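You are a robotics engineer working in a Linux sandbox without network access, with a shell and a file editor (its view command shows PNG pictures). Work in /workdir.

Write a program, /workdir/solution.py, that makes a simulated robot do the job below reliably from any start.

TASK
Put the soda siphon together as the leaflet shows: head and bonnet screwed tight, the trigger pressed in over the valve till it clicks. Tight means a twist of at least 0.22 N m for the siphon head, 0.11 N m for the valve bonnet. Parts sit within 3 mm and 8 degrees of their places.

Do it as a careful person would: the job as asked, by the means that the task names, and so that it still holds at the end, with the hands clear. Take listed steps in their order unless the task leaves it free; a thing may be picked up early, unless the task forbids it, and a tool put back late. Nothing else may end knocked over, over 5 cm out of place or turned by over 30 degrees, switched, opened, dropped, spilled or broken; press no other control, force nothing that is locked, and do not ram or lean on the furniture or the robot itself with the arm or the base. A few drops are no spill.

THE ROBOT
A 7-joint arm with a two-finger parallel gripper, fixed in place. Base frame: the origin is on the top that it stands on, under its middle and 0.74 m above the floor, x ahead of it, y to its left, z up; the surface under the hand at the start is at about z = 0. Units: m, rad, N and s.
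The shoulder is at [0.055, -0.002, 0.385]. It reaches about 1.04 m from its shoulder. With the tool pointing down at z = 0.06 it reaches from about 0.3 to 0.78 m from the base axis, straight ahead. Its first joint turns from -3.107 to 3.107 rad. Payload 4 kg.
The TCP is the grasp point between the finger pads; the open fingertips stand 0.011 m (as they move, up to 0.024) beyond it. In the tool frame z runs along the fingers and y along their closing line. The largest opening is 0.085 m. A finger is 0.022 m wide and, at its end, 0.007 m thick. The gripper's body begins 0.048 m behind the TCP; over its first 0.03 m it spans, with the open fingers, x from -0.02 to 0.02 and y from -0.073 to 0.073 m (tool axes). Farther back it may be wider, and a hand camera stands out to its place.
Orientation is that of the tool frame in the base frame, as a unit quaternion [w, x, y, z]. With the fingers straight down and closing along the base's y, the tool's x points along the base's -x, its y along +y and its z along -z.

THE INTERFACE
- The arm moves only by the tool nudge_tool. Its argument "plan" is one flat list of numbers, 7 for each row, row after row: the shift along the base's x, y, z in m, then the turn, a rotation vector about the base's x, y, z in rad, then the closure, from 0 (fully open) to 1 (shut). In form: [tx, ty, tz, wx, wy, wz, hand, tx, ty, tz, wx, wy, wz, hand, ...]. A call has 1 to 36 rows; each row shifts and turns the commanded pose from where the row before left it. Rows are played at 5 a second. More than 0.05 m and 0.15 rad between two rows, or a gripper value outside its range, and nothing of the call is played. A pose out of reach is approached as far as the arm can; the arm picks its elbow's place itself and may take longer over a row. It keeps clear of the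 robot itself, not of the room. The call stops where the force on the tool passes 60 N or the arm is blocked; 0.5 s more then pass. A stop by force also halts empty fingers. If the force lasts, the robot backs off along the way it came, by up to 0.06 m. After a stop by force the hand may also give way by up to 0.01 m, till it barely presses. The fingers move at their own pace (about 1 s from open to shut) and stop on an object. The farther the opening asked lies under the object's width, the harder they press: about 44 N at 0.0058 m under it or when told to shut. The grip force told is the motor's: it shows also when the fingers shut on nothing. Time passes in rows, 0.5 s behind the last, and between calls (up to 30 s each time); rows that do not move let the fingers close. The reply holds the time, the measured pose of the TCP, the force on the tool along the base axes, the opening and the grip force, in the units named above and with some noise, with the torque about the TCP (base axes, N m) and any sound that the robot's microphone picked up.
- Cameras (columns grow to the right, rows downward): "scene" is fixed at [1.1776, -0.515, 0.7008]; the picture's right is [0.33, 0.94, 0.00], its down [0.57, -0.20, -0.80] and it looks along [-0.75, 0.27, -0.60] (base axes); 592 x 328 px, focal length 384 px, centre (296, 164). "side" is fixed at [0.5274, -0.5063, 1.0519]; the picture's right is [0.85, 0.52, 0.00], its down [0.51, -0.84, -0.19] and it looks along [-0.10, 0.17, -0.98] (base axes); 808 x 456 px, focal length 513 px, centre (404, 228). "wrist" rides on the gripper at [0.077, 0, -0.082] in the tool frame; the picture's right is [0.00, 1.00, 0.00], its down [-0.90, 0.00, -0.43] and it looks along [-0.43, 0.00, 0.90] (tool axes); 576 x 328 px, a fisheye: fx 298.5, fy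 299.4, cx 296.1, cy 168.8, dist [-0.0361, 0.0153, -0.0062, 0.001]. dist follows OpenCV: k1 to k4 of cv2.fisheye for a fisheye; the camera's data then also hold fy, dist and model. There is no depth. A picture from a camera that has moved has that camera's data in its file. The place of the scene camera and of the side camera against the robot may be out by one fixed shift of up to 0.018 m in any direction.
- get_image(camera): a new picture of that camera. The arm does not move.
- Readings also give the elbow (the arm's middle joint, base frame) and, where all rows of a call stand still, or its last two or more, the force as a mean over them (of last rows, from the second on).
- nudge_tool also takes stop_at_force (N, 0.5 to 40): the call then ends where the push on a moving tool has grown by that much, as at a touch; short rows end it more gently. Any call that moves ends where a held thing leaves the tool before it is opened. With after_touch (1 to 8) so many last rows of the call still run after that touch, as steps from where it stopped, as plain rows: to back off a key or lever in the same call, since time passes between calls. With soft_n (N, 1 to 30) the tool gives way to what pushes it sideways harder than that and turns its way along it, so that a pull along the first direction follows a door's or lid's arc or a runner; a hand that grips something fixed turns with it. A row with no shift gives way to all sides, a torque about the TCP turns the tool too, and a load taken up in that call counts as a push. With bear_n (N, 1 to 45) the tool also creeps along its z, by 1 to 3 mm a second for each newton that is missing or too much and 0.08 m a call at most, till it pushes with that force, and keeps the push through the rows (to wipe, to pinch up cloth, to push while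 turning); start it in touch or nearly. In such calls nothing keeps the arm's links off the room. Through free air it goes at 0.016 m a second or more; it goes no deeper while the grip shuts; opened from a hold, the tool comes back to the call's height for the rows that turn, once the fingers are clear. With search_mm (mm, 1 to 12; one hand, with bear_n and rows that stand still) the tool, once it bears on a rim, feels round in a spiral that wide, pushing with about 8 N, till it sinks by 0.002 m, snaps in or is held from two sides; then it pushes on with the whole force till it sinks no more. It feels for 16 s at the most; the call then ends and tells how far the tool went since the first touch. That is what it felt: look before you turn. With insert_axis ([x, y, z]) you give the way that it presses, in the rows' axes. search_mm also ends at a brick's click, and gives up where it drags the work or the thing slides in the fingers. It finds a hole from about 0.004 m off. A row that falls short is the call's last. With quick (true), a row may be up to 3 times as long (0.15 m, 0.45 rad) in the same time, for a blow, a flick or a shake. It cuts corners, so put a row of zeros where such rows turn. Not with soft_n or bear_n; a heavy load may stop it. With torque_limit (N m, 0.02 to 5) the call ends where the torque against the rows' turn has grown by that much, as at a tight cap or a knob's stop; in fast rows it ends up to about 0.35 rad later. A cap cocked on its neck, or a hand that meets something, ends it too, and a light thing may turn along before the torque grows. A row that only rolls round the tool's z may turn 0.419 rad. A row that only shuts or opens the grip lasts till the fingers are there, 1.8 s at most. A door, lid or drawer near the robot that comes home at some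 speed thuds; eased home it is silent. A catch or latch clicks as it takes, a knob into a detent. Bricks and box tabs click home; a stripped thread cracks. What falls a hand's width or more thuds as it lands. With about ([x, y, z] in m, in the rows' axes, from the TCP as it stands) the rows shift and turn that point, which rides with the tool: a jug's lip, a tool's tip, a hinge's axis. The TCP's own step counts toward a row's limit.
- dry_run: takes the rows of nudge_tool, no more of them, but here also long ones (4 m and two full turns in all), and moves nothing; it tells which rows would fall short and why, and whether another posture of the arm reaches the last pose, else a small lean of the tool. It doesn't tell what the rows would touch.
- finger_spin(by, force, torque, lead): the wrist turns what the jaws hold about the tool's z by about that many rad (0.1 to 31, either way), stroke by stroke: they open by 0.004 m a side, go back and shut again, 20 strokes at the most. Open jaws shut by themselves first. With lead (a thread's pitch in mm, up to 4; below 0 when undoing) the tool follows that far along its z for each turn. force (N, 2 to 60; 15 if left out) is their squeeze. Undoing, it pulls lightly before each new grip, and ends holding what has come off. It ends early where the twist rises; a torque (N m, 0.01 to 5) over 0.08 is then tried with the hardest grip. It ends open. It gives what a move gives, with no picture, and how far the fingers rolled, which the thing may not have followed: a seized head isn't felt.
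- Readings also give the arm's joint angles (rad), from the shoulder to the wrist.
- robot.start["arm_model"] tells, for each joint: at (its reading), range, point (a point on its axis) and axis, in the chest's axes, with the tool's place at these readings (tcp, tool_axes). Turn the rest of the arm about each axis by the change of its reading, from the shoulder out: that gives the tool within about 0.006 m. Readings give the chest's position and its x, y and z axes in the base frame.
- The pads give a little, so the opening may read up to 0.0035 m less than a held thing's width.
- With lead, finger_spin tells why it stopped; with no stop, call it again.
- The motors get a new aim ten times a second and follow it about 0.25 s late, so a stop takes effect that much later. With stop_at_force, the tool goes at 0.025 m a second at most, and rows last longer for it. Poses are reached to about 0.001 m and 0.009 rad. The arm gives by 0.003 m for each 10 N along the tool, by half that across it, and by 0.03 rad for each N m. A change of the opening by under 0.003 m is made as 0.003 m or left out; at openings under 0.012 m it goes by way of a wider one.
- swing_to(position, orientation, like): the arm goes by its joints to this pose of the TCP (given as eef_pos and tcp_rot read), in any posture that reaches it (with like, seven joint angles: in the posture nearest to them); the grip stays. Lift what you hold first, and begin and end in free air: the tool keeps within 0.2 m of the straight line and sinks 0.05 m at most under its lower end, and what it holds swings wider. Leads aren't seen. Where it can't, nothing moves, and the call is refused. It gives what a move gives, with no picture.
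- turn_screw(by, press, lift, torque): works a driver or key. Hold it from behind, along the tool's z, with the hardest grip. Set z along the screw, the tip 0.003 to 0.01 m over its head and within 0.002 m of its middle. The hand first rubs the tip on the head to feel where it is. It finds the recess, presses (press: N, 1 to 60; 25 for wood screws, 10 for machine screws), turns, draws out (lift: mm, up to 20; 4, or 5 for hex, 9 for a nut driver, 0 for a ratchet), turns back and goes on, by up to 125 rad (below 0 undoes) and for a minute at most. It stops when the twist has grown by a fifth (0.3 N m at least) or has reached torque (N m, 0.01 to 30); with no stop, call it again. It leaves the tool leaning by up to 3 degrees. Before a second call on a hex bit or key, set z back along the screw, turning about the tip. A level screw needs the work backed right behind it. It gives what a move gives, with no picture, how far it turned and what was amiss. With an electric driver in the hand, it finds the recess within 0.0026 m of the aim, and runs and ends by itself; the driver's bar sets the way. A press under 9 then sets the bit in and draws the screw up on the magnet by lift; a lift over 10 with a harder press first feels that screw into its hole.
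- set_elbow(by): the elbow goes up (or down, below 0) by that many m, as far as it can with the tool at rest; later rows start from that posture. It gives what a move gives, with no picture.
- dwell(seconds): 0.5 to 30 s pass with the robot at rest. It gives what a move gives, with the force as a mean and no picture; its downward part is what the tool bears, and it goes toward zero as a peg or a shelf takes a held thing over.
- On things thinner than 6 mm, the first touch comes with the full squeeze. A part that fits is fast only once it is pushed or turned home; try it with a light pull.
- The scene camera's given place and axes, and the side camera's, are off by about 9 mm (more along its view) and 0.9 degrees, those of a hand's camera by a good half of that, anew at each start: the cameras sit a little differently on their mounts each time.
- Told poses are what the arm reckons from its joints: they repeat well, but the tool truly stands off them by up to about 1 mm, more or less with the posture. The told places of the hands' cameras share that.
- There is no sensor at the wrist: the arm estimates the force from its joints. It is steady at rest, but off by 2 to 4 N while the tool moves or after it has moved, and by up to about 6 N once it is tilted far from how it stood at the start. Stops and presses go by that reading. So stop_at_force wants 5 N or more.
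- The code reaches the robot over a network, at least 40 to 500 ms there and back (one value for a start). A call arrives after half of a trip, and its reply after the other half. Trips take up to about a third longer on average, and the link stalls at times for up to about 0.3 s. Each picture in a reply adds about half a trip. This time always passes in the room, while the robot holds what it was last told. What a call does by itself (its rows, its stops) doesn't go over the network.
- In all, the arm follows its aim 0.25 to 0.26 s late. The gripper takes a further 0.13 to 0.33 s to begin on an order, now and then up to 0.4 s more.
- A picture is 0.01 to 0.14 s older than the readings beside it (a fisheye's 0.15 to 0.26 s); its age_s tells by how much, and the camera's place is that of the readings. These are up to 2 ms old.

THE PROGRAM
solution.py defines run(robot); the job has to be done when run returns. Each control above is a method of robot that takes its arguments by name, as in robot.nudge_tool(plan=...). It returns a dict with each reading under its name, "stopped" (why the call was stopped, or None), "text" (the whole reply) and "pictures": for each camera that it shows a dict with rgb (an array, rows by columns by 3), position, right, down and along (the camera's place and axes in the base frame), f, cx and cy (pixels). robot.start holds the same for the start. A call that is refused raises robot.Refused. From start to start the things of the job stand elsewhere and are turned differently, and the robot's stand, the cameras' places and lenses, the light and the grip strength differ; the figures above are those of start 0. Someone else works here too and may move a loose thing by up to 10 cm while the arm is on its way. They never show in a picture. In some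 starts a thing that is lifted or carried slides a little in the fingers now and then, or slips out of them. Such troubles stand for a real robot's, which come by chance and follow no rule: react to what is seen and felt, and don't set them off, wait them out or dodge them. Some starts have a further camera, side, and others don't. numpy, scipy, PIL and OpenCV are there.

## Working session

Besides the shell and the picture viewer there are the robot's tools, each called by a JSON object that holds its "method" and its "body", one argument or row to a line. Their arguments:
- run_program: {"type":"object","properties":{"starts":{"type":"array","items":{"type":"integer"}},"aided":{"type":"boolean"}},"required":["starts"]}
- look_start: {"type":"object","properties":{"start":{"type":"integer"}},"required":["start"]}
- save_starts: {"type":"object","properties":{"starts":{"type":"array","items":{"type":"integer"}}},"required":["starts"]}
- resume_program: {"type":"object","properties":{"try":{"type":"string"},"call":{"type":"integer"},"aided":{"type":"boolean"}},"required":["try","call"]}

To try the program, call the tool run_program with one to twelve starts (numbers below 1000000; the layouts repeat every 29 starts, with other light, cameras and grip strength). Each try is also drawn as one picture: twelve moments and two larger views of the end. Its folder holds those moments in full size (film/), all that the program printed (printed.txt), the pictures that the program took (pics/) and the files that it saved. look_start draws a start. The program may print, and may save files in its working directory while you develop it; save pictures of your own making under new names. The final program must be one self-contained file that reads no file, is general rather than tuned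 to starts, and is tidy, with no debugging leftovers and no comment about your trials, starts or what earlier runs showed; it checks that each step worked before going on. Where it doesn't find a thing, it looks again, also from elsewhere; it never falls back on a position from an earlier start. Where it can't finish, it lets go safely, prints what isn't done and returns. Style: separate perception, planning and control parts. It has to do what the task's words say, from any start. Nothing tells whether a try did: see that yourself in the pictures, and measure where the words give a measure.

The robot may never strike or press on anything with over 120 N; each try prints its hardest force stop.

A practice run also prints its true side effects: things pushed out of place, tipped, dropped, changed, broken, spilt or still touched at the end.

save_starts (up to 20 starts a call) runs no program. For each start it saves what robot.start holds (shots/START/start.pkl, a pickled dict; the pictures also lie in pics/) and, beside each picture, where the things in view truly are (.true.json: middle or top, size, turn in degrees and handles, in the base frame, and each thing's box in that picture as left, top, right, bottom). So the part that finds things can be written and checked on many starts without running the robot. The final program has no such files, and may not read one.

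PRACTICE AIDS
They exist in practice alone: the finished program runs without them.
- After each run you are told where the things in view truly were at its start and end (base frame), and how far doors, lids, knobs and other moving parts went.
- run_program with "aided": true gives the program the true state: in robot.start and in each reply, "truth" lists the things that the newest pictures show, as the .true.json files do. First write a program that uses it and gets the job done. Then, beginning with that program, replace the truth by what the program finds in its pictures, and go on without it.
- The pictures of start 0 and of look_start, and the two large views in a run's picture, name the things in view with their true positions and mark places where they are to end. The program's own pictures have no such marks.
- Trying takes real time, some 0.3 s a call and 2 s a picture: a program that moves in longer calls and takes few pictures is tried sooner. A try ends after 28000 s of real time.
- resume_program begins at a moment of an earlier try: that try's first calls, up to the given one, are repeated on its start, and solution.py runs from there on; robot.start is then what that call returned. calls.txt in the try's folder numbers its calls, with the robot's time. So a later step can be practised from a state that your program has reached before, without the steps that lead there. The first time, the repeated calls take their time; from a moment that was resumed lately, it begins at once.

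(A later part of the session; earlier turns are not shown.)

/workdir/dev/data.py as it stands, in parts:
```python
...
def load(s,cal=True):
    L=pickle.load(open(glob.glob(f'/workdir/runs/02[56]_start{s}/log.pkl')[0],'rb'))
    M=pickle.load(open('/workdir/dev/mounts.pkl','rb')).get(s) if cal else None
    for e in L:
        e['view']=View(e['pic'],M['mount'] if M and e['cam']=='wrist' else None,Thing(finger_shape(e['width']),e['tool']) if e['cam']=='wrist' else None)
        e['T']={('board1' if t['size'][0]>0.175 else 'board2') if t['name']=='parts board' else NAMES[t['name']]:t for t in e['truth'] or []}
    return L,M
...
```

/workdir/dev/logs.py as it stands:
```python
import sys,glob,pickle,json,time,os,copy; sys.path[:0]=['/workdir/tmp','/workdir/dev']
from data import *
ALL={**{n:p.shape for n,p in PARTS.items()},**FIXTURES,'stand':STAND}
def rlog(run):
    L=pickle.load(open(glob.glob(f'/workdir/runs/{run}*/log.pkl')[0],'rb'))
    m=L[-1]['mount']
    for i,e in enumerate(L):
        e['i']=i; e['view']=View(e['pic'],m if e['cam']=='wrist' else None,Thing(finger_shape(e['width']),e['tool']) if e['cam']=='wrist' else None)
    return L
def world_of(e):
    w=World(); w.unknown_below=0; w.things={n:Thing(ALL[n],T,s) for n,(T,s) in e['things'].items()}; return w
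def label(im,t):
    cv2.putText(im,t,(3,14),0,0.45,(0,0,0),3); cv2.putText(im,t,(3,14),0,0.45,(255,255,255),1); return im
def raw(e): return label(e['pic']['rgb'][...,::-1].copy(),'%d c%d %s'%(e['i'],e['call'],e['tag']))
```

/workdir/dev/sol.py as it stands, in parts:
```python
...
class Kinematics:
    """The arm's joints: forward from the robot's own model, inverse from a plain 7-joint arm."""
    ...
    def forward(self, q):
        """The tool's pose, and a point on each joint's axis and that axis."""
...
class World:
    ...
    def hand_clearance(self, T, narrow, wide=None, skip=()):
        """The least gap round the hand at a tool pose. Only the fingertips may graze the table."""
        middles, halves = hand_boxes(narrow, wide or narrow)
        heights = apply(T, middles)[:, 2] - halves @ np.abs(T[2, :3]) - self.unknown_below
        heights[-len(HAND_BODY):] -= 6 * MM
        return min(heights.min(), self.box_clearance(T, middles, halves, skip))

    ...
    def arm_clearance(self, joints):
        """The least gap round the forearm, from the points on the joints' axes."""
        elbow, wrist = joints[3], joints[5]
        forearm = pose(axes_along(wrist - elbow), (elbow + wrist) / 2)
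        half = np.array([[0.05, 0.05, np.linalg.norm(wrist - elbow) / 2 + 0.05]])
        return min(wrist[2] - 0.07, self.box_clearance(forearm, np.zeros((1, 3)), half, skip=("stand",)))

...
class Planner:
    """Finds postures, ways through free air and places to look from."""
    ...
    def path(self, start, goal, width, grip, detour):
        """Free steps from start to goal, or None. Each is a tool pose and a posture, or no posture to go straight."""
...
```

```bash
cd /workdir && cat src/d2_handling.py src/e1_arm.py
```

```text
BACK_OFF, LAY_RISE = 50 * MM, 30 * MM


@dataclass(eq=False)
class Grip:
    """A way to hold a part: the tool's pose in the part's frame."""
    part: Part
    hold: Hold
    tool: np.ndarray
    cost: float = 0
    style: tuple = ()       # the same for grips that differ only by a turn of a round hold about its axis

    @cached_property
    def is_free(self):
        """Whether the hand can come and close without touching the rest of the part."""
        points = apply(inverse(self.tool), self.part.shape.points)
        boxes = hand_boxes(self.hold.width + 2 * MM, self.hold.opening)
        return box_gap(np.vstack([points, points + 10 * MM * Z]), *boxes, 1 * MM) > 0.3 * MM

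    @cached_property
    def risk(self):
        """A cost for fingers that come close under an overhang."""
        if not self.hold.overhung:
            return 0
        points = apply(inverse(self.tool), self.part.shape.points)
        return 200 * (4 * MM - box_gap(points, *hand_boxes(self.hold.width + 10 * MM, self.hold.opening), 4 * MM))

    @property
    def way_out(self):
        """The shift, in the tool's frame, by which the hand leaves: back, but not up against an overhang."""
        axis = (inverse(self.tool) @ self.hold.frame)[:3, 2]
        return -BACK_OFF * unit(Z - axis[2] * axis * (self.hold.overhung and abs(axis[2]) < 0.6))


def pinch(hold, lean, back, up):
    """The tool's pose in a hold's frame, and how long a stretch lies between the pads.

    The hand leans from the hold's axis toward its x axis. A corner of the pads lies at the
    hold's low end; back and up draw the hand away from there, across and along the axis.
    """
    acute = min(lean, pi - lean)
    forward, across = np.array([-sin(acute), -cos(acute)]), np.array([cos(acute), -sin(acute)])
    corner = np.array([back - np.interp(acute, np.radians([0, 20, 45, 70, 90]), mm(-11, -7, 0, 3, 6)), hold.low + up])
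    tip = corner - PAD_WIDTH / 2 * across
    line = np.c_[np.zeros(50), np.linspace(hold.low, hold.high, 50)] - tip
    between = (np.abs(line @ across) < PAD_WIDTH / 2) & (line @ forward <= 0) & (line @ forward > -PAD_LENGTH)
    u, v = tip - fingertip(hold.width) * forward
    if lean > pi / 2:
        v = hold.low + hold.high - v
    return shift(u, 0, v) @ turn(Y, pi + lean), between.mean() * (hold.high - hold.low)


def lowest_point(tools, width):
    """The height of the hand's lowest point, for each of some tool poses."""
    middles, halves = hand_boxes(width, width)
    return (tools[..., 2, 3, None] + tools[..., 2, :3] @ middles.T - np.abs(tools[..., 2, :3]) @ halves.T).min(axis=-1)


def centred(tool, hold):
    """A tool pose in a part's frame, once the closing fingers have drawn the hold's axis between them."""
    local = inverse(tool) @ hold.frame @ shift(0, 0, (hold.low + hold.high) / 2)
    squared = turned(local, rotvec_onto(local[:3, 2], local[:3, 2] * [1, 0, 1]))
    squared[1, 3] = 0
    return tool @ local @ inverse(squared)


@cache
def grips_of(part):
    """A part's grips, their tool poses and their costs, which grow as the pads hold less of it."""
    grips, leans = [], np.radians([0, 15, 30, 45, 60, 66, 72, 80, 90, 100, 108, 120, 135, 150, 165, 180])
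    for hold, lean, back, up in itertools.product(part.holds, leans, mm(-8, -4, 0, 2, 4, 6, 8), mm(0, 2, 5, 11)):
        tool, stretch = pinch(hold, lean, back, up)
        share = stretch / min(hold.high - hold.low, 18 * MM)
        least_back, most_back = -hold.width / 3 * (abs(cos(lean)) < 0.8), 8 * MM * (abs(cos(lean)) < 0.9)
        if share > 0.35 and least_back <= back <= most_back:
            cost = hold.cost + 2 * max(0, 1 - share) + 40 * back + 20 * up
            grips += [Grip(part, hold, hold.frame @ turn(Z, side) @ tool @ turn(Z, flip), cost,
                           (lean, back, up, flip, hold, side if hold.sides == 2 else 0))
                      for flip in (0, pi) for side in circle(hold.sides)]
    return grips, np.array([grip.tool for grip in grips]), np.array([grip.cost for grip in grips])


@cache
def sideways_grips(part):
    """For each lean of the hand, the best grip on a part that lies with its y axis up."""
    grips = {}
    for grip in sorted(grips_of(part)[0], key=lambda grip: grip.cost):
        pick, key = part.shape.resting(Y) @ grip.tool, (grip.style[0], grip.style[3])
        if key not in grips and pick[2, 2] < -0.9 and lowest_point(pick, grip.hold.width) > 0.5 * MM and grip.is_free:
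            grips[key] = grip
    return list(grips.values())


@dataclass
class Transfer:
    """A planned pick and place: the part's poses, and the arm's postures on the way to each."""
    grip: Grip
    source: np.ndarray
    target: np.ndarray
    lift: float
    pick_posture: np.ndarray
    place_posture: np.ndarray
    cost: float


class Handler:
    """Plans how a part gets from where it lies to where it is wanted."""

    def __init__(self, planner):
        self.planner, self.world, self.kinematics = planner, planner.world, planner.kinematics

    def rough_costs(self, tools, rise):
        """What it costs at least to have the hand at each of these poses; infinite where it can't be."""
        possible = lowest_point(tools, 0) > -3 * MM
        for way in (tools, tools @ shift(0, 0, -BACK_OFF), shift(0, 0, rise) @ tools):
            possible &= self.kinematics.in_reach(way)
        stretch = np.abs(np.linalg.norm(self.kinematics.wrist(tools), axis=-1) - 0.52)
        return np.where(possible, 0.9 * (1 + tools[..., 2, 2]) + 2 * np.maximum(stretch - 0.12, 0), np.inf)

    def dock(self, grip, T, ways, near, placing):
        """Further cost and posture for the hand at a pose that it comes to from one way and leaves by another.

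        As they let go, the fingers may brush what stands beside the part.
        """
        hold, skip = grip.hold, (grip.part.name,)
        opening, least = (hold.loose, -2 * MM) if placing else (hold.opening, 0.2 * MM)
        gap = self.world.hand_clearance(T, hold.width, opening, skip)
        if gap < least:
            return None
        middles, halves = (boxes[-len(HAND_BODY):] for boxes in hand_boxes(hold.width, opening))
        room = self.world.box_clearance(T, middles, halves, skip)
        if room < 5 * MM:
            return None
        for way, share in itertools.product(ways, (0.4, 1)):
            between = pose(T[:3, :3], T[:3, 3] + share * (way - T)[:3, 3])
            if self.world.hand_clearance(between, hold.width, opening, skip) < least + (share - 0.4) * 2 * MM:
                return None
        found = self.planner.posture([*ways, T], near)
        return found and (found[0] + 60 * max(0, 20 * MM - room) + 180 * max(0, 1.5 * MM - gap), found[1])

    def lift_for(self, part, source):
        """How far a part goes straight up: out of any socket, and clear of its neighbours."""
        return next((lift for lift in mm(30, 50, 80, 110, 140)
                     if self.world.part_clearance(part, shift(0, 0, lift) @ source) > 12 * MM), 50 * MM)

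    def place(self, grip, targets, costs, rise, near, among=4):
        """Cost, target and posture for about the best of some targets that a grip can put its part at."""
        tools, found = targets @ grip.tool, []
        costs = costs + self.rough_costs(tools, rise) + 0.3 * np.maximum(0, -tools[:, 2, 0])
        for i in np.argsort(costs)[:np.isfinite(costs).sum()]:
            ways = [shift(0, 0, rise) @ tools[i], tools[i] @ shift(grip.way_out)]
            docked = self.dock(grip, tools[i], ways, near, placing=True)
            found += [(costs[i] + docked[0], targets[i], docked[1])] if docked else []
            if len(found) == among:
                break
        return min(found, key=lambda choice: choice[0], default=None)

    def sideways_cost(self, part, target, near):
        """What it costs to bring a part to a target, if it is picked up lying with its y axis up."""
        return min((self.place(grip, target[None], grip.cost, 20 * MM, near) or [8])[0] for grip in sideways_grips(part))

    def transfer(self, part, source, targets, costs, rise, near, tries=12):
        """About the cheapest way from a pose to one of some targets, or None. It comes down by the rise."""
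        grips, tools, grip_costs = grips_of(part)
        targets, lift = np.array(targets), self.lift_for(part, source)
        sources = np.array([source] + [source @ shift(2 * part.shape.middle) @ turn(X, pi)] * part.reversible)
        picking = grip_costs + self.rough_costs(sources[:, None] @ tools, lift)
        rough = np.full(picking.shape, np.inf)
        for i in np.flatnonzero(np.isfinite(picking).any(axis=0)):
            if i == 0 or not part.is_round or np.isinf(rough[:, i - 1]).all() or grips[i - 1].style != grips[i].style:
                placing = (costs + self.rough_costs(targets @ tools[i], rise)).min()
            rough[:, i] = picking[:, i] + placing
        rough += self.planner.random.uniform(0, 0.02, rough.shape)
        best, unplaceable = None, set()
        for k, i in zip(*np.unravel_index(np.argsort(rough, axis=None)[:np.isfinite(rough).sum()], rough.shape)):
            grip, tool = grips[i], sources[k] @ tools[i]
            kind = grip.style if part.is_round else grip
            if best and (tries <= 0 or rough[k, i] > best.cost):
                break
            if kind in unplaceable or not grip.is_free:
                continue
            ways = [tool @ shift(0, 0, -BACK_OFF), shift(0, 0, lift) @ tool]
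            picked = self.dock(grip, tool, ways, near, placing=False)
            if not picked or (best and rough[k, i] + picked[0] > best.cost):
                tries -= 0.1 * bool(best)
                continue
            placed = self.place(grip, targets, costs, rise, picked[1])
            if not placed:
                unplaceable.add(kind)
                continue
            tries -= 1
            cost = picking[k, i] + picked[0] + placed[0] + grip.risk
            if best is None or cost < best.cost:
                best = Transfer(grip, sources[k], placed[1], lift, picked[1], placed[2], cost)
        return best

    @staticmethod
    def lays(part, spots):
        """The poses in which a part may rest on some spots; a row for each, with its turns if the part is round."""
        rolls = np.array([turn(Z, angle) for angle in circle(24 if part.is_round else 1)])
        return np.array([shift(spot) @ turn(Z, yaw) @ part.shape.resting(up) @ rolls for spot in spots
                         for up in part.rests for yaw in circle(1 if part.is_round and abs(up[2]) == 1 else 8)])

    def laying(self, grip, spots, near):
        """A way to lay down a part that is already held, or None."""
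        placed = self.place(grip, self.lays(grip.part, spots).reshape(-1, 4, 4), 0, LAY_RISE, near)
        return placed and Transfer(grip, None, placed[1], 0, None, placed[2], placed[0])

    def stopover(self, part, source, spots, targets, rise, near):
        """A way to lay a part down on a free spot: the first step of the cheapest chain to one of the targets."""
        grips, tools, grip_costs = grips_of(part)
        lays = self.lays(part, spots)
        handling = np.array([self.rough_costs(lay @ tools, LAY_RISE) for lay in lays[:, 0]]) + grip_costs + 1
        members = {}
        for i in np.flatnonzero(np.isfinite(handling).any(axis=0)):
            if grips[i].is_free and grips[i].cost < 1.5:
                members.setdefault(grips[i].style if part.is_round else grips[i], []).append(i)
        handling = np.array([handling[:, group].min(axis=1) for group in members.values()]).T
        placings = {}
        for grip in (grips[group[0]] for group in members.values()):
            if grip.style not in placings:
                placings[grip.style] = (self.place(grip, np.array(targets), 0, rise, near, 1) or [np.inf])[0]
        onward = np.array([placings[grips[group[0]].style] for group in members.values()])
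        for _ in range(3):
            remaining = (handling + onward).min(axis=1)
            onward = np.minimum(onward, (handling + remaining[:, None]).min(axis=0))
        return self.transfer(part, source, lays.reshape(-1, 4, 4), np.repeat(remaining, lays.shape[1]), LAY_RISE, near)


# ----------------------------------------------------------------------------------------------
# Control
# ----------------------------------------------------------------------------------------------

class Setback(Exception):
    """A step went wrong in a way that another try may mend."""


class Dropped(Setback):
    """The held part left the fingers."""


class Lost(Setback):
    """A part wasn't found anywhere on the table."""


class Refusal(Setback):
    """The robot wouldn't make a move."""


class Arm:
    """The robot's moves, in absolute poses."""

    MOST_ROWS = 34
    STILL = np.zeros(6)

    def __init__(self, robot):
        self.robot, self.reading = robot, robot.start
        self.aim, self.opening = self.pose, self.width
        self.grip, self.last_drop, self.clicks = None, self.pose[:3, 3], 0

    @property
    def pose(self):
        w, x, y, z = self.reading["tcp_rot"]
        return pose(Rotation.from_quat([x, y, z, w]).as_matrix(), self.reading["eef_pos"])

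    @property
    def joints(self):
        return np.array(self.reading["joint angles"])

    @property
    def width(self):
        return min(self.reading["width"], FULL_OPENING)

    @property
    def stopped(self):
        return self.reading["stopped"] or ""

    @property
    def held(self):
        """The pose of the part in the hand."""
        return self.pose @ inverse(self.grip.tool)

    def grips(self, hold, tolerance):
        """Whether the fingers press on something about as wide as a hold."""
        return -tolerance < self.width - hold.width < 0.6 * tolerance and self.reading["grip_force"] > 1

    def _call(self, control, aim, **arguments):
        """Makes a move. Where the tool didn't get to its aim, the aim is where it is."""
        try:
            self.reading = control(**arguments)
        except self.robot.Refused as refusal:
            raise Refusal(f"the robot refused a move ({refusal})") from None
        self.clicks += any(sound in str(self.reading.get("heard")) for sound in ("snap", "click"))
        self.aim = self.pose if separation(self.pose, aim) > 2 * MM or self.stopped else aim
        if self.grip and ("left the tool" in self.stopped or not self.grips(self.grip.hold, 5 * MM)):
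            self.last_drop, self.grip = apply(self.held, self.grip.part.shape.middle), None
            raise Dropped("it slipped out of the fingers")

    def play(self, steps, aim=None, **options):
        """Plays rows of shifts and turns at the present opening."""
        closure = float(np.clip(1 - self.opening / FULL_OPENING, 0, 1))
        plan = [float(number) for step in steps for number in (*step, closure)]
        self._call(self.robot.nudge_tool, self.aim if aim is None else aim, plan=plan, **options)

    def move(self, T, step=15 * MM, turn_step=0.1, **options):
        """Goes straight to a pose, by rows of about these lengths."""
        way = np.r_[T[:3, 3] - self.aim[:3, 3], rotvec_between(self.aim, T)]
        rows = max(np.linalg.norm(way[:3]) / step, np.linalg.norm(way[3:]) / turn_step)
        rows = int(np.clip(np.ceil(rows), 1, self.MOST_ROWS))
        self.play([way / rows] * rows + [self.STILL] * (not options), T, **options)

    def feel_to(self, T, step=2 * MM, force=6):
        """Goes toward a pose until it touches something. Tells how far short it ended."""
        way = unit(T[:3, 3] - self.aim[:3, 3])
        self.move(T, step, 0.03, stop_at_force=force)
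        return (T[:3, 3] - self.pose[:3, 3]) @ way

    def rise(self, height):
        self.move(shift(0, 0, height) @ self.aim, step=10 * MM)

    def roll(self, angle, step, **options):
        """Turns the downward tool on the spot, clockwise for an angle over 0. Tells how far it turned."""
        rows, wrist, yaw = int(np.ceil(abs(angle) / step)), self.joints[6], yaw_of(self.pose)
        for batch in np.array_split(range(rows), 1 + rows // self.MOST_ROWS):
            row = np.r_[0, 0, 0, self.aim[:3, 2] * angle / rows]
            self.play([row] * len(batch), turned(self.aim, row[3:] * len(batch)), **options)
            if self.stopped:
                break
        roughly = wrist - self.joints[6]
        return roughly + wrap(yaw - yaw_of(self.pose) - roughly)

    def bear_down(self, force, seconds, **options):
        self.play([self.STILL] * int(5 * seconds), bear_n=force, insert_axis=[0, 0, -1], **options)

    def press_to_click(self, clicks_before):
        """Bears down harder and harder until something has clicked. Tells whether it has."""
        for force in (12, 25, 38, 45):
            if self.clicks == clicks_before:
                self.bear_down(force, 3)
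        return self.clicks > clicks_before

    def spin(self, **arguments):
        self._call(self.robot.finger_spin, self.aim, **arguments)
        self.aim, self.opening = self.pose, self.width

    def swing(self, T, like):
        """Goes to a pose by the joints. Tells whether the robot found a way."""
        x, y, z, w = Rotation.from_matrix(T[:3, :3]).as_quat()
        try:
            self._call(self.robot.swing_to, T, position=T[:3, 3].tolist(), orientation=[w, x, y, z], like=like.tolist())
        except Refusal:
            return False
        if self.stopped:
            raise Setback(f"the arm was stopped on its way ({self.stopped})")
        return True

    def set_opening(self, opening):
        if abs(opening - self.opening) > 0.5 * MM:
            self.opening = opening
            self.play([self.STILL])

    def take(self, tool, hold, approach):
        """Feels its way to a tool pose over the last stretch, and closes the fingers on a hold there."""
        try:
            self.move(tool @ shift(0, 0, -approach))
            if self.feel_to(tool, step=4 * MM) > 2.5 * MM:
                raise Setback("the fingers met something on their way to it")
            self.set_opening(hold.squeeze)
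            if not self.grips(hold, 3.5 * MM):
                raise Setback(f"the fingers closed to {self.width / MM:.1f} mm on it")
        except Setback:
            self.withdraw(hold.opening)
            raise

    def withdraw(self, opening, way=-BACK_OFF * Z):
        """Lets go and leaves by a shift in the tool's frame."""
        self.grip = None
        self.set_opening(opening)
        self.move(self.aim @ shift(way), step=10 * MM)

    def withdraw_warily(self, opening, way):
        """The same, but where a finger snags, the hand goes back and opens wider."""
        self.grip, start = None, self.aim
        for wider in mm(0, 8):
            self.set_opening(opening + wider)
            if self.feel_to(start @ shift(way), step=5 * MM, force=7) < 10 * MM:
                return
            self.move(start, step=5 * MM)
        self.withdraw(FULL_OPENING, way)

    @contextmanager
    def withdrawing(self, opening):
        """However the work within ends, the hand then lets go and backs off."""
        try:
            yield
        finally:
            self.withdraw(opening)

    def picture(self, camera):
        return self.robot.get_image(camera=camera)["pictures"][camera]


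class Mover:
    """Takes the arm through free air along planned ways."""

    def __init__(self, arm, planner):
        self.arm, self.planner = arm, planner

    def rise_clear(self):
        """Takes the hand straight up, to above everything on the table."""
        self.arm.rise(max(0, 0.38 - self.arm.pose[2, 3]))

    def travel(self, T, posture=None):
        """Takes the tool to a pose. Where a swing is refused, it goes that stretch straight, or finds another way."""
        arm, planner = self.arm, self.planner
        if posture is None:
            found = planner.posture([T], arm.joints)
            if not found:
                raise Setback("a pose is out of reach")
            posture = found[1]
        goal, detour = planner.kinematics.solve(T, posture), False
        for _ in range(5):
            steps = planner.path(arm.joints, goal, arm.width, arm.grip, detour)
            if steps is None:
                break
            for step, q in [*steps[:-1], (T, steps[-1][1] if steps else goal)]:
                if q is None or not arm.swing(step, q):
                    detour = not self.go_straight(step)
                    if detour or q is not None:
                        break
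            if separation(arm.pose, T) < 5 * MM:
                return
        raise Setback("no free way was found")

    def go_straight(self, T):
        """Takes the tool straight to a pose if that way is free. Tells whether it got there."""
        arm = self.arm
        if self.planner.is_line_free(arm.pose, T, arm.width, arm.grip):
            arm.move(T, step=20 * MM)
        return separation(arm.pose, T) < 5 * MM
```

```bash
cd /workdir && grep -n -B3 -A3 "blocked" runs/031_start7/trace.txt | cut -c1-220; grep -l "blocked" runs/0[23]*/trace.txt; cat tmp/c.py; ls runs/031_start7; tail -5 runs/031_start7/printed.txt
```

```text
59-[220 537s] note head q0.04 n2 -
60-[225 553s] note head q0.05 n2 -
61-[230 566s] note head q-1.00 n2 -
62:[237 585s]     locate:head swing  [195.9  85.9 270.7] F [0.1, 0.1, -0.5] tz 0.07 w33.3 ['stopped: the arm was blocked']
63-[239 590s] note head q0.52 n2 -
64-[239 590s] SETBACK in locate it wasn't found
65-[246 607s] on_siphon head q-0.45 NONE
--
93-[361 890s] note head q-1.00 n2 -
94-[361 890s] note head q-1.00 n1 -
95-[367 913s] note head q0.94 n2 err[133.1 281.5   7.9] tilt 142/100 yaw -10/63
96:[369 917s]     locate:head swing  [361.5 -35.5 336.7] F [-0.2, -1.0, 1.8] tz -0.05 w33.3 ['stopped: the arm was blocked (hand on something outside)']
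97-[377 932s] note head q0.30 n2 -
98-[377 932s] note head q-1.00 n1 -
99-[384 949s] note head q0.24 n2 -
100:[391 968s]     locate:head swing  [194.1  87.2 271.3] F [0.1, -3.4, 0.8] tz -0.07 w33.3 ['stopped: the arm was blocked']
101-[393 973s] note head q0.72 n2 err[-30.5 703.   -4.8] tilt 95/100 yaw -50/63
102-[393 973s] SETBACK in locate it wasn't found
runs/030_start7/trace.txt
runs/031_start18/trace.txt
runs/031_start7/trace.txt
import sys; sys.path[:0]=['dev','tmp']
from logs import *
C,S=pickle.load(open(glob.glob(f'runs/{sys.argv[1]}*/calls.pkl')[0],'rb'))
np.set_printoptions(precision=1,suppress=True)
for c in C:
    if int(sys.argv[2])<=c['call']<=int(sys.argv[3]):
        r=c['r']; w,x,y,z=r['tcp_rot']; T=pose(Rotation.from_quat([x,y,z,w]).as_matrix(),r['eef_pos'])
        k={a:b for a,b in c['k'].items() if a not in('plan','position','orientation','like','insert_axis')}
        if len(sys.argv)>4 and sys.argv[4]=='o' and not k: continue
        print(c['call'],c['n'][:5],len(c['k'].get('plan',[]))//7,list(k.values()),T[:3,3]*1000,'yaw %.0f tilt %.0f q7 %.2f w%.1f g%.0f'%(np.degrees(yaw_of(T)),180-np.degrees(tilt_of(T)),r['joint angles'][6],r['width']*1e3,r['grip_force']),r['contact_force'],r['wrist_torque'][2],(r['stopped'] or '')[:30])
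calls.pkl
calls.txt
film
film.png
log.pkl
pics
printed.txt
solution.py
trace.txt
The head: it slipped out of the fingers.
The head: it wasn't found.
The head: it wasn't found.
Not finished: the head couldn't be fitted. Still to be fitted: head, stem, spring, bonnet, trigger.
```

```bash
cd /workdir && grep -n "blocked" runs/030_start7/trace.txt runs/031_start18/trace.txt | cut -c1-220; cat > tmp/b1.py <<'E'
import sys; sys.path[:0]=['dev','tmp']
from logs import *
np.set_printoptions(precision=2,suppress=True)
for run in sys.argv[1:]:
    C,S=pickle.load(open(glob.glob(f'runs/{run}*/calls.pkl')[0],'rb')); L=pickle.load(open(f'runs/{run}/log.pkl','rb'))
    for p,c in zip(C,C[1:]):
        if 'blocked' in (c['r']['stopped'] or ''):
            r=c['r']; print(run,c['call'],c['tag'],r['stopped'])
            print('  from',np.array(p['r']['eef_pos']),np.array(p['r']['joint angles']))
            print('  aim ',np.array(c['k']['position']),np.array(c['k']['like']))
            print('  got ',np.array(r['eef_pos']),np.array(r['joint angles']),r['elbow'])
            e=min(L,key=lambda e:abs(e['call']-c['call'])); w=world_of(e); w.wall=e['wall']; K=Kinematics(S); P=Planner(K,w); q=np.array(r['joint angles'])
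            T,pts,_=K.forward(q)
            print('  clear hand %.3f arm %.3f'%(w.hand_clearance(T,r['width']),w.arm_clearance(pts)),'wall',e['wall'],'wrist',pts[5],'toolz',T[:3,2],'toolx',T[:3,0],'bottle',w.things['bottle'].middle)
E
python tmp/b1.py 030_start7 031_start7 031_start18
```

```text
runs/030_start7/trace.txt:47:[148 356s]     locate:head swing  [235.8  85.5 308.5] F [0.8, -0.5, 1.6] tz -0.01 w32.8 ['stopped: the arm was blocked (forearm on something outside)']
runs/030_start7/trace.txt:48:[149 357s]     locate:head swing  [235.1  86.3 308. ] F [1.4, -1.6, 0.9] tz -0.02 w32.8 ['stopped: the arm was blocked (forearm on something outside)']
runs/030_start7/trace.txt:49:[150 359s]     locate:head swing  [234.9  87.  307.2] F [-1.2, -1.6, 2.2] tz 0.04 w32.8 ['stopped: the arm was blocked (forearm on something outside)']
runs/030_start7/trace.txt:50:[151 360s]     locate:head swing  [235.8  87.8 306.6] F [0.5, -1.9, 3.2] tz 0.01 w32.8 ['stopped: the arm was blocked (forearm on something outside)']
runs/030_start7/trace.txt:51:[152 361s]     locate:head swing  [234.8  88.9 305.8] F [0.2, -2.1, 2.2] tz 0.03 w32.8 ['stopped: the arm was blocked']
runs/030_start7/trace.txt:52:[154 364s]     locate:head swing  [246.3  81.7 319.7] F [0.5, -0.6, 0.9] tz -0.11 w32.8 ['stopped: the arm was blocked']
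runs/030_start7/trace.txt:53:[155 365s]     locate:head swing  [247.2  81.  320.1] F [-0.4, -0.9, 1.7] tz -0.03 w32.8 ['stopped: the arm was blocked (hand on something outside)']
runs/030_start7/trace.txt:54:[156 366s]     locate:head swing  [250.   79.5 319.9] F [-1.5, -2.2, 2.1] tz -0.01 w32.8 ['stopped: the arm was blocked (hand on something outside)']
runs/030_start7/trace.txt:55:[157 367s]     locate:head swing  [254.3  76.9 320.1] F [-0.6, -0.4, 2.2] tz -0.11 w32.8 ['stopped: the arm was blocked']
runs/030_start7/trace.txt:56:[158 369s]     locate:head swing  [257.4  74.6 319.8] F [0.2, -1.7, 0.6] tz -0.2 w32.8 ['stopped: the arm was blocked']
runs/030_start7/trace.txt:57:[159 370s]     locate:head swing  [260.9  72.7 320.5] F [1.0, -2.5, 2.2] tz -0.15 w32.8 ['stopped: the arm was blocked']
runs/030_start7/trace.txt:58:[160 371s]     locate:head swing  [265.1  70.4 320.5] F [-0.3, -1.7, 1.8] tz -0.05 w32.8 ['stopped: the arm was blocked (hand on something outside)']
runs/030_start7/trace.txt:59:[161 372s]     locate:head swing  [269.7  67.5 320.4] F [-1.0, -1.3, 1.4] tz 0.0 w32.8 ['stopped: the arm was blocked']
runs/030_start7/trace.txt:70:[203 491s]     locate:head swing  [214.5  50.7 262.3] F [0.3, -2.2, -0.8] tz -0.03 w32.8 ['stopped: the arm was blocked (hand on something outside)']
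runs/030_start7/trace.txt:71:[204 493s]     locate:head swing  [211.2  56.9 264.6] F [-1.2, -3.2, -0.7] tz -0.27 w32.8 ['stopped: the arm was blocked (hand on something outside)']
runs/030_start7/trace.txt:72:[206 496s]     locate:head swing  [209.7  57.8 319.6] F [-1.4, -0.6, 0.2] tz 0.18 w32.8 ['stopped: the arm was blocked (hand on something outside)']
runs/030_start7/trace.txt:73:[207 498s]     locate:head swing  [207.   57.6 323.1] F [-1.2, -0.6, 0.2] tz 0.09 w32.8 ['stopped: the arm was blocked (hand on something outside)']
runs/030_start7/trace.txt:101:[313 779s]     locate:head swing  [196.1  85.7 270.9] F [-0.9, -1.7, 1.2] tz -0.13 w32.8 ['stopped: the arm was blocked (hand on something outside)']
runs/031_start18/trace.txt:57:[253 612s]     locate:head swing  [181.8  92.2 388.3] F [-1.4, -0.2, -0.1] tz 0.12 w42.4 ['stopped: the arm was blocked (hand on something outside)']
030_start7 148 locate:head the arm was blocked (forearm on something outside); the commanded pose is now the measured one
  from [0.24 0.08 0.32] [ 0.44  0.04 -0.25  2.18  0.19  1.17  2.25]
  aim  [0.16 0.09 0.18] [ 0.96  0.68 -0.01  2.21  0.12  1.    1.94]
  got  [0.24 0.09 0.31] [ 0.46  0.09 -0.26  2.18  0.19  1.16  2.21] [0.0939, 0.0101, 0.8039]
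  clear hand 0.053 arm 0.060 wall (array([0.8, 0.6, 0. ]), np.float64(0.4723451681539627)) wrist [0.27 0.18 0.6 ] toolz [-0.1  -0.29 -0.95] toolx [-0.99  0.12  0.07] bottle [ 0.26 -0.45  0.08]
030_start7 149 locate:head the arm was blocked (forearm on something outside); the commanded pose is now the measured one
  from [0.24 0.09 0.31] [ 0.46  0.09 -0.26  2.18  0.19  1.16  2.21]
  aim  [0.16 0.09 0.22] [ 0.96  0.57 -0.02  2.2   0.11  1.12  1.96]
  got  [0.24 0.09 0.31] [ 0.46  0.09 -0.26  2.19  0.19  1.16  2.19] [0.094, 0.0111, 0.804]
  clear hand 0.054 arm 0.060 wall (array([0.8, 0.6, 0. ]), np.float64(0.4723451681539627)) wrist [0.27 0.18 0.6 ] toolz [-0.1  -0.29 -0.95] toolx [-0.99  0.14  0.07] bottle [ 0.26 -0.45  0.08]
030_start7 150 locate:head the arm was blocked (forearm on something outside); the commanded pose is now the measured one
  from [0.24 0.09 0.31] [ 0.46  0.09 -0.26  2.19  0.19  1.16  2.19]
  aim  [0.16 0.09 0.22] [ 0.96  0.57 -0.02  2.2   0.11  1.12  1.96]
  got  [0.23 0.09 0.31] [ 0.46  0.09 -0.26  2.19  0.19  1.16  2.18] [0.094, 0.0111, 0.804]
  clear hand 0.055 arm 0.060 wall (array([0.8, 0.6, 0. ]), np.float64(0.4723451681539627)) wrist [0.27 0.18 0.6 ] toolz [-0.11 -0.29 -0.95] toolx [-0.99  0.15  0.06] bottle [ 0.26 -0.45  0.08]
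030_start7 151 locate:head the arm was blocked (forearm on something outside); the commanded pose is now the measured one
  from [0.23 0.09 0.31] [ 0.46  0.09 -0.26  2.19  0.19  1.16  2.18]
  aim  [0.16 0.09 0.17] [ 0.97  0.71 -0.01  2.22  0.12  0.96  1.94]
  got  [0.24 0.09 0.31] [ 0.46  0.09 -0.26  2.19  0.19  1.15  2.16] [0.0949, 0.0109, 0.804]
  clear hand 0.058 arm 0.060 wall (array([0.8, 0.6, 0. ]), np.float64(0.4723451681539627)) wrist [0.27 0.18 0.6 ] toolz [-0.1  -0.29 -0.95] toolx [-0.98  0.17  0.05] bottle [ 0.26 -0.45  0.08]
030_start7 152 locate:head the arm was blocked; the commanded pose is now the measured one
  from [0.24 0.09 0.31] [ 0.46  0.09 -0.26  2.19  0.19  1.15  2.16]
  aim  [0.16 0.09 0.22] [ 0.96  0.57 -0.02  2.2   0.11  1.12  1.96]
  got  [0.23 0.09 0.31] [ 0.46  0.09 -0.26  2.19  0.19  1.15  2.15] [0.0949, 0.0109, 0.804]
  clear hand 0.058 arm 0.060 wall (array([0.8, 0.6, 0. ]), np.float64(0.4723451681539627)) wrist [0.27 0.18 0.6 ] toolz [-0.1  -0.29 -0.95] toolx [-0.98  0.17  0.05] bottle [ 0.26 -0.45  0.08]
030_start7 154 locate:head the arm was blocked; the commanded pose is now the measured one
  from [0.23 0.09 0.32] [ 0.46  0.06 -0.26  2.16  0.18  1.2   2.17]
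  aim  [ 0.37 -0.05  0.32] [-0.17  0.18 -0.13  1.99  0.15  1.07  2.23]
  got  [0.25 0.08 0.32] [ 0.42  0.07 -0.23  2.15  0.17  1.19  2.19] [0.086, 0.005, 0.805]
  clear hand 0.060 arm 0.060 wall (array([0.8, 0.6, 0. ]), np.float64(0.4723451681539627)) wrist [0.28 0.16 0.62] toolz [-0.11 -0.27 -0.96] toolx [-0.97  0.22  0.05] bottle [ 0.26 -0.45  0.08]
030_start7 155 locate:head the arm was blocked (hand on something outside); the commanded pose is now the measured one
  from [0.25 0.08 0.32] [ 0.42  0.07 -0.23  2.15  0.17  1.19  2.19]
  aim  [ 0.39 -0.07  0.32] [-0.27  0.27 -0.11  1.84  0.06  1.18  2.11]
  got  [0.25 0.08 0.32] [ 0.42  0.06 -0.23  2.15  0.17  1.19  2.18] [0.085, 0.005, 0.805]
  clear hand 0.060 arm 0.060 wall (array([0.8, 0.6, 0. ]), np.float64(0.4723451681539627)) wrist [0.28 0.16 0.62] toolz [-0.11 -0.27 -0.96] toolx [-0.97  0.24  0.04] bottle [ 0.26 -0.45  0.08]
030_start7 156 locate:head the arm was blocked (hand on something outside); the commanded pose is now the measured one
  from [0.25 0.08 0.32] [ 0.42  0.06 -0.23  2.15  0.17  1.19  2.18]
  aim  [ 0.39 -0.07  0.33] [-0.27  0.27 -0.11  1.84  0.07  1.19  2.36]
  got  [0.25 0.08 0.32] [ 0.41  0.06 -0.22  2.15  0.17  1.18  2.18] [0.085, 0.005, 0.805]
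  clear hand 0.060 arm 0.060 wall (array([0.8, 0.6, 0. ]), np.float64(0.4723451681539627)) wrist [0.28 0.16 0.62] toolz [-0.11 -0.26 -0.96] toolx [-0.97  0.25  0.04] bottle [ 0.26 -0.45  0.08]
030_start7 157 locate:head the arm was blocked; the commanded pose is now the measured one
  from [0.25 0.08 0.32] [ 0.41  0.06 -0.22  2.15  0.17  1.18  2.18]
  aim  [ 0.37 -0.06  0.31] [-0.29  0.16 -0.11  2.02  0.04  0.99  1.76]
  got  [0.25 0.08 0.32] [ 0.39  0.06 -0.2   2.15  0.17  1.18  2.16] [0.085, 0.004, 0.8051]
  clear hand 0.060 arm 0.060 wall (array([0.8, 0.6, 0. ]), np.float64(0.4723451681539627)) wrist [0.29 0.15 0.62] toolz [-0.11 -0.25 -0.96] toolx [-0.95  0.3   0.03] bottle [ 0.26 -0.45  0.08]
030_start7 158 locate:head the arm was blocked; the commanded pose is now the measured one
  from [0.25 0.08 0.32] [ 0.39  0.06 -0.2   2.15  0.17  1.18  2.16]
  aim  [ 0.37 -0.07  0.32] [-0.2   0.18 -0.1   1.98  0.15  1.05  2.23]
  got  [0.26 0.07 0.32] [ 0.39  0.06 -0.2   2.15  0.17  1.17  2.15] [0.085, 0.004, 0.8051]
  clear hand 0.060 arm 0.060 wall (array([0.8, 0.6, 0. ]), np.float64(0.4723451681539627)) wrist [0.29 0.15 0.62] toolz [-0.11 -0.24 -0.96] toolx [-0.95  0.32  0.03] bottle [ 0.26 -0.45  0.08]
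030_start7 159 locate:head the arm was blocked; the commanded pose is now the measured one
  from [0.26 0.07 0.32] [ 0.39  0.06 -0.2   2.15  0.17  1.17  2.15]
  aim  [ 0.39 -0.08  0.33] [-0.29  0.27 -0.1   1.83  0.06  1.17  2.09]
  got  [0.26 0.07 0.32] [ 0.37  0.06 -0.18  2.14  0.17  1.17  2.15] [0.0861, 0.0041, 0.805]
  clear hand 0.060 arm 0.060 wall (array([0.8, 0.6, 0. ]), np.float64(0.4723451681539627)) wrist [0.3  0.15 0.62] toolz [-0.11 -0.24 -0.96] toolx [-0.94  0.34  0.03] bottle [ 0.26 -0.45  0.08]
030_start7 160 locate:head the arm was blocked (hand on something outside); the commanded pose is now the measured one
  from [0.26 0.07 0.32] [ 0.37  0.06 -0.18  2.14  0.17  1.17  2.15]
  aim  [ 0.39 -0.09  0.33] [-0.29  0.27 -0.09  1.83  0.07  1.18  2.35]
  got  [0.27 0.07 0.32] [ 0.36  0.07 -0.17  2.14  0.16  1.16  2.16] [0.0861, 0.0041, 0.805]
  clear hand 0.060 arm 0.060 wall (array([0.8, 0.6, 0. ]), np.float64(0.4723451681539627)) wrist [0.3  0.14 0.62] toolz [-0.11 -0.23 -0.97] toolx [-0.93  0.36  0.03] bottle [ 0.26 -0.45  0.08]
030_start7 161 locate:head the arm was blocked; the commanded pose is now the measured one
  from [0.27 0.07 0.32] [ 0.36  0.07 -0.17  2.14  0.16  1.16  2.16]
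  aim  [ 0.37 -0.08  0.31] [-0.31  0.16 -0.09  2.01  0.03  0.98  1.75]
  got  [0.27 0.07 0.32] [ 0.35  0.07 -0.16  2.13  0.16  1.16  2.15] [0.0869, 0.0039, 0.8051]
  clear hand 0.060 arm 0.060 wall (array([0.8, 0.6, 0. ]), np.float64(0.4723451681539627)) wrist [0.31 0.13 0.62] toolz [-0.11 -0.22 -0.97] toolx [-0.92  0.39  0.02] bottle [ 0.26 -0.45  0.08]
030_start7 203 locate:head the arm was blocked (hand on something outside); the commanded pose is now the measured one
  from [ 0.21 -0.04  0.25] [-0.46  0.48  0.06  2.15 -0.15  1.21 -2.72]
  aim  [0.21 0.06 0.26] [ 0.25  0.3   0.03  2.21 -0.1   1.14 -0.66]
  got  [0.21 0.05 0.26] [ 0.18  0.31  0.04  2.21 -0.1   1.15 -0.81] [0.188, 0.018, 0.785]
  clear hand 0.022 arm 0.060 wall (array([0.8, 0.6, 0. ]), np.float64(0.4723451681539627)) wrist [0.37 0.05 0.53] toolz [-0.5   0.01 -0.87] toolx [ 0.64 -0.67 -0.38] bottle [ 0.26 -0.45  0.08]
030_start7 204 locate:head the arm was blocked (hand on something outside); the commanded pose is now the measured one
  from [0.21 0.05 0.26] [ 0.18  0.31  0.04  2.21 -0.1   1.15 -0.81]
  aim  [0.18 0.12 0.28] [ 0.6   0.11  0.    2.28 -0.11  1.05  1.26]
  got  [0.21 0.06 0.26] [ 0.21  0.29  0.03  2.22 -0.1   1.14 -0.55] [0.1772, 0.0199, 0.789]
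  clear hand 0.032 arm 0.060 wall (array([0.8, 0.6, 0. ]), np.float64(0.4723451681539627)) wrist [0.36 0.06 0.54] toolz [-0.48 -0.01 -0.88] toolx [ 0.8  -0.42 -0.43] bottle [ 0.26 -0.45  0.08]
030_start7 206 locate:head the arm was blocked (hand on something outside); the commanded pose is now the measured one
  from [0.21 0.06 0.32] [ 0.21  0.17  0.03  2.13 -0.09  1.34 -0.58]
  aim  [0.19 0.12 0.32] [ 0.82  0.22  0.01  2.07  0.02  1.37 -1.26]
  got  [0.21 0.06 0.32] [ 0.24  0.17  0.02  2.13 -0.07  1.34 -0.66] [0.1299, 0.0121, 0.7999]
  clear hand 0.060 arm 0.060 wall (array([0.8, 0.6, 0. ]), np.float64(0.4723451681539627)) wrist [0.36 0.07 0.59] toolz [-0.48 -0.04 -0.88] toolx [ 0.79 -0.46 -0.41] bottle [ 0.26 -0.45  0.08]
030_start7 207 locate:head the arm was blocked (hand on something outside); the commanded pose is now the measured one
  from [0.21 0.06 0.32] [ 0.24  0.17  0.02  2.13 -0.07  1.34 -0.66]
  aim  [0.22 0.06 0.51] [ 0.25 -0.02  0.02  1.64 -0.08  1.98 -0.71]
  got  [0.21 0.06 0.32] [ 0.24  0.17  0.02  2.12 -0.07  1.36 -0.66] [0.1299, 0.0121, 0.7999]
  clear hand 0.058 arm 0.059 wall (array([0.8, 0.6, 0. ]), np.float64(0.4723451681539627)) wrist [0.36 0.07 0.59] toolz [-0.49 -0.04 -0.87] toolx [ 0.78 -0.46 -0.42] bottle [ 0.26 -0.45  0.08]
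030_start7 313 locate:head the arm was blocked (hand on something outside); the commanded pose is now the measured one
  from [0.2  0.08 0.27] [ 0.32  0.21 -0.04  2.25 -0.07  1.1  -0.44]
  aim  [0.15 0.15 0.28] [ 0.95  0.12  0.    2.27 -0.05  1.06  1.39]
  got  [0.2  0.09 0.27] [ 0.42  0.19 -0.01  2.26 -0.07  1.09 -0.14] [0.1359, 0.0289, 0.7979]
  clear hand 0.060 arm 0.060 wall (array([0.8, 0.6, 0. ]), np.float64(0.4723451681539627)) wrist [0.31 0.12 0.56] toolz [-0.38 -0.11 -0.92] toolx [ 0.89  0.22 -0.4 ] bottle [ 0.26 -0.45  0.08]
031_start7 237 locate:head the arm was blocked; the commanded pose is now the measured one
  from [0.2  0.08 0.27] [ 0.3   0.22 -0.07  2.25 -0.06  1.1  -0.45]
  aim  [0.15 0.15 0.28] [ 0.95  0.12  0.    2.27 -0.05  1.06  1.39]
  got  [0.2  0.09 0.27] [ 0.42  0.2  -0.02  2.26 -0.07  1.09 -0.17] [0.137, 0.028, 0.7981]
  clear hand 0.060 arm 0.060 wall (array([0.8, 0.6, 0. ]), np.float64(0.471408395686745)) wrist [0.31 0.12 0.55] toolz [-0.38 -0.11 -0.92] toolx [ 0.9   0.19 -0.4 ] bottle [ 0.26 -0.45  0.08]
031_start7 369 locate:head the arm was blocked (hand on something outside); the commanded pose is now the measured one
  from [ 0.27 -0.01  0.32] [ 0.19  0.07 -0.02  2.15  0.2   1.19  2.  ]
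  aim  [ 0.51 -0.16  0.35] [-0.35  0.54 -0.    1.33 -0.02  1.4   2.38]
  got  [ 0.36 -0.04  0.34] [-0.01  0.23 -0.01  1.87  0.12  1.26  2.14] [0.1542, -0.0069, 0.795]
  clear hand 0.039 arm 0.048 wall (array([0.8, 0.6, 0. ]), np.float64(0.471408395686745)) wrist [ 0.43 -0.    0.64] toolz [-0.21 -0.11 -0.97] toolx [-0.57  0.82  0.03] bottle [ 0.26 -0.45  0.08]
031_start7 391 locate:head the arm was blocked; the commanded pose is now the measured one
  from [0.2  0.08 0.27] [ 0.33  0.21 -0.03  2.25 -0.07  1.1  -0.44]
  aim  [0.15 0.15 0.28] [ 0.95  0.12  0.    2.27 -0.05  1.06  1.39]
  got  [0.19 0.09 0.27] [ 0.41  0.19 -0.05  2.26 -0.06  1.09 -0.13] [0.1359, 0.0271, 0.798]
  clear hand 0.060 arm 0.060 wall (array([0.8, 0.6, 0. ]), np.float64(0.471408395686745)) wrist [0.31 0.12 0.56] toolz [-0.38 -0.12 -0.92] toolx [ 0.88  0.26 -0.4 ] bottle [ 0.26 -0.45  0.08]
031_start18 253 locate:head the arm was blocked (hand on something outside); the commanded pose is now the measured one
  from [ 0.22 -0.05  0.38] [-0.03  0.02 -0.03  2.04  0.18  1.51 -2.02]
  aim  [0.14 0.13 0.39] [ 1.27 -0.07  0.1   2.06  0.09  1.52 -1.76]
  got  [0.18 0.09 0.39] [ 0.9  -0.06  0.02  2.06  0.12  1.52 -1.83] [0.0491, -0.0221, 0.805]
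  clear hand 0.044 arm 0.036 wall (array([0.13, 0.99, 0.  ]), np.float64(0.34843102033005124)) wrist [0.23 0.2  0.67] toolz [-0.14 -0.36 -0.92] toolx [ 0.62 -0.76  0.19] bottle [ 0.4  -0.24  0.08]
```

```bash
cd /workdir && ls runs/031_start7/film runs/031_start7/pics | head -30; python - <<'E'
import cv2,numpy as np,glob
ims=[]
for r in ('030_start7','031_start18'):
    f=sorted(glob.glob(f'runs/{r}/film/*'))
    print(len(f),f[:3])
    ims+=[cv2.imread(f[i]) for i in (4,5,7)]
print([i.shape for i in ims])
h=400; ims=[cv2.resize(i,(int(i.shape[1]*h/i.shape[0]),h)) for i in ims]
W=max(sum(i.shape[1] for i in ims[:3]),sum(i.shape[1] for i in ims[3:]))
cv2.imwrite('tmp/m1.png',np.vstack([np.hstack(r+[np.zeros((h,W-sum(i.shape[1] for i in r),3),np.uint8)]) for r in (ims[:3],ims[3:])]))
E
```

```text
runs/031_start7/film:
00_0s.png
01_23s.png
02_64s.png
03_114s.png
04_166s.png
05_216s.png
06_313s.png
07_394s.png
08_558s.png
09_702s.png
10_913s.png
11_978s.png

runs/031_start7/pics:
000_scene.json
000_scene.png
000_side.json
000_side.png
000_wrist.json
000_wrist.png
004_wrist.json
004_wrist.png
007_wrist.json
007_wrist.png
010_wrist.json
010_wrist.png
013_wrist.json
013_wrist.png
015_wrist.json
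12 ['runs/030_start7/film/00_0s.png', 'runs/030_start7/film/01_23s.png', 'runs/030_start7/film/02_52s.png']
12 ['runs/031_start18/film/00_0s.png', 'runs/031_start18/film/01_43s.png', 'runs/031_start18/film/02_76s.png']
[(400, 640, 3), (400, 640, 3), (400, 640, 3), (400, 640, 3), (400, 640, 3), (400, 640, 3)]
```

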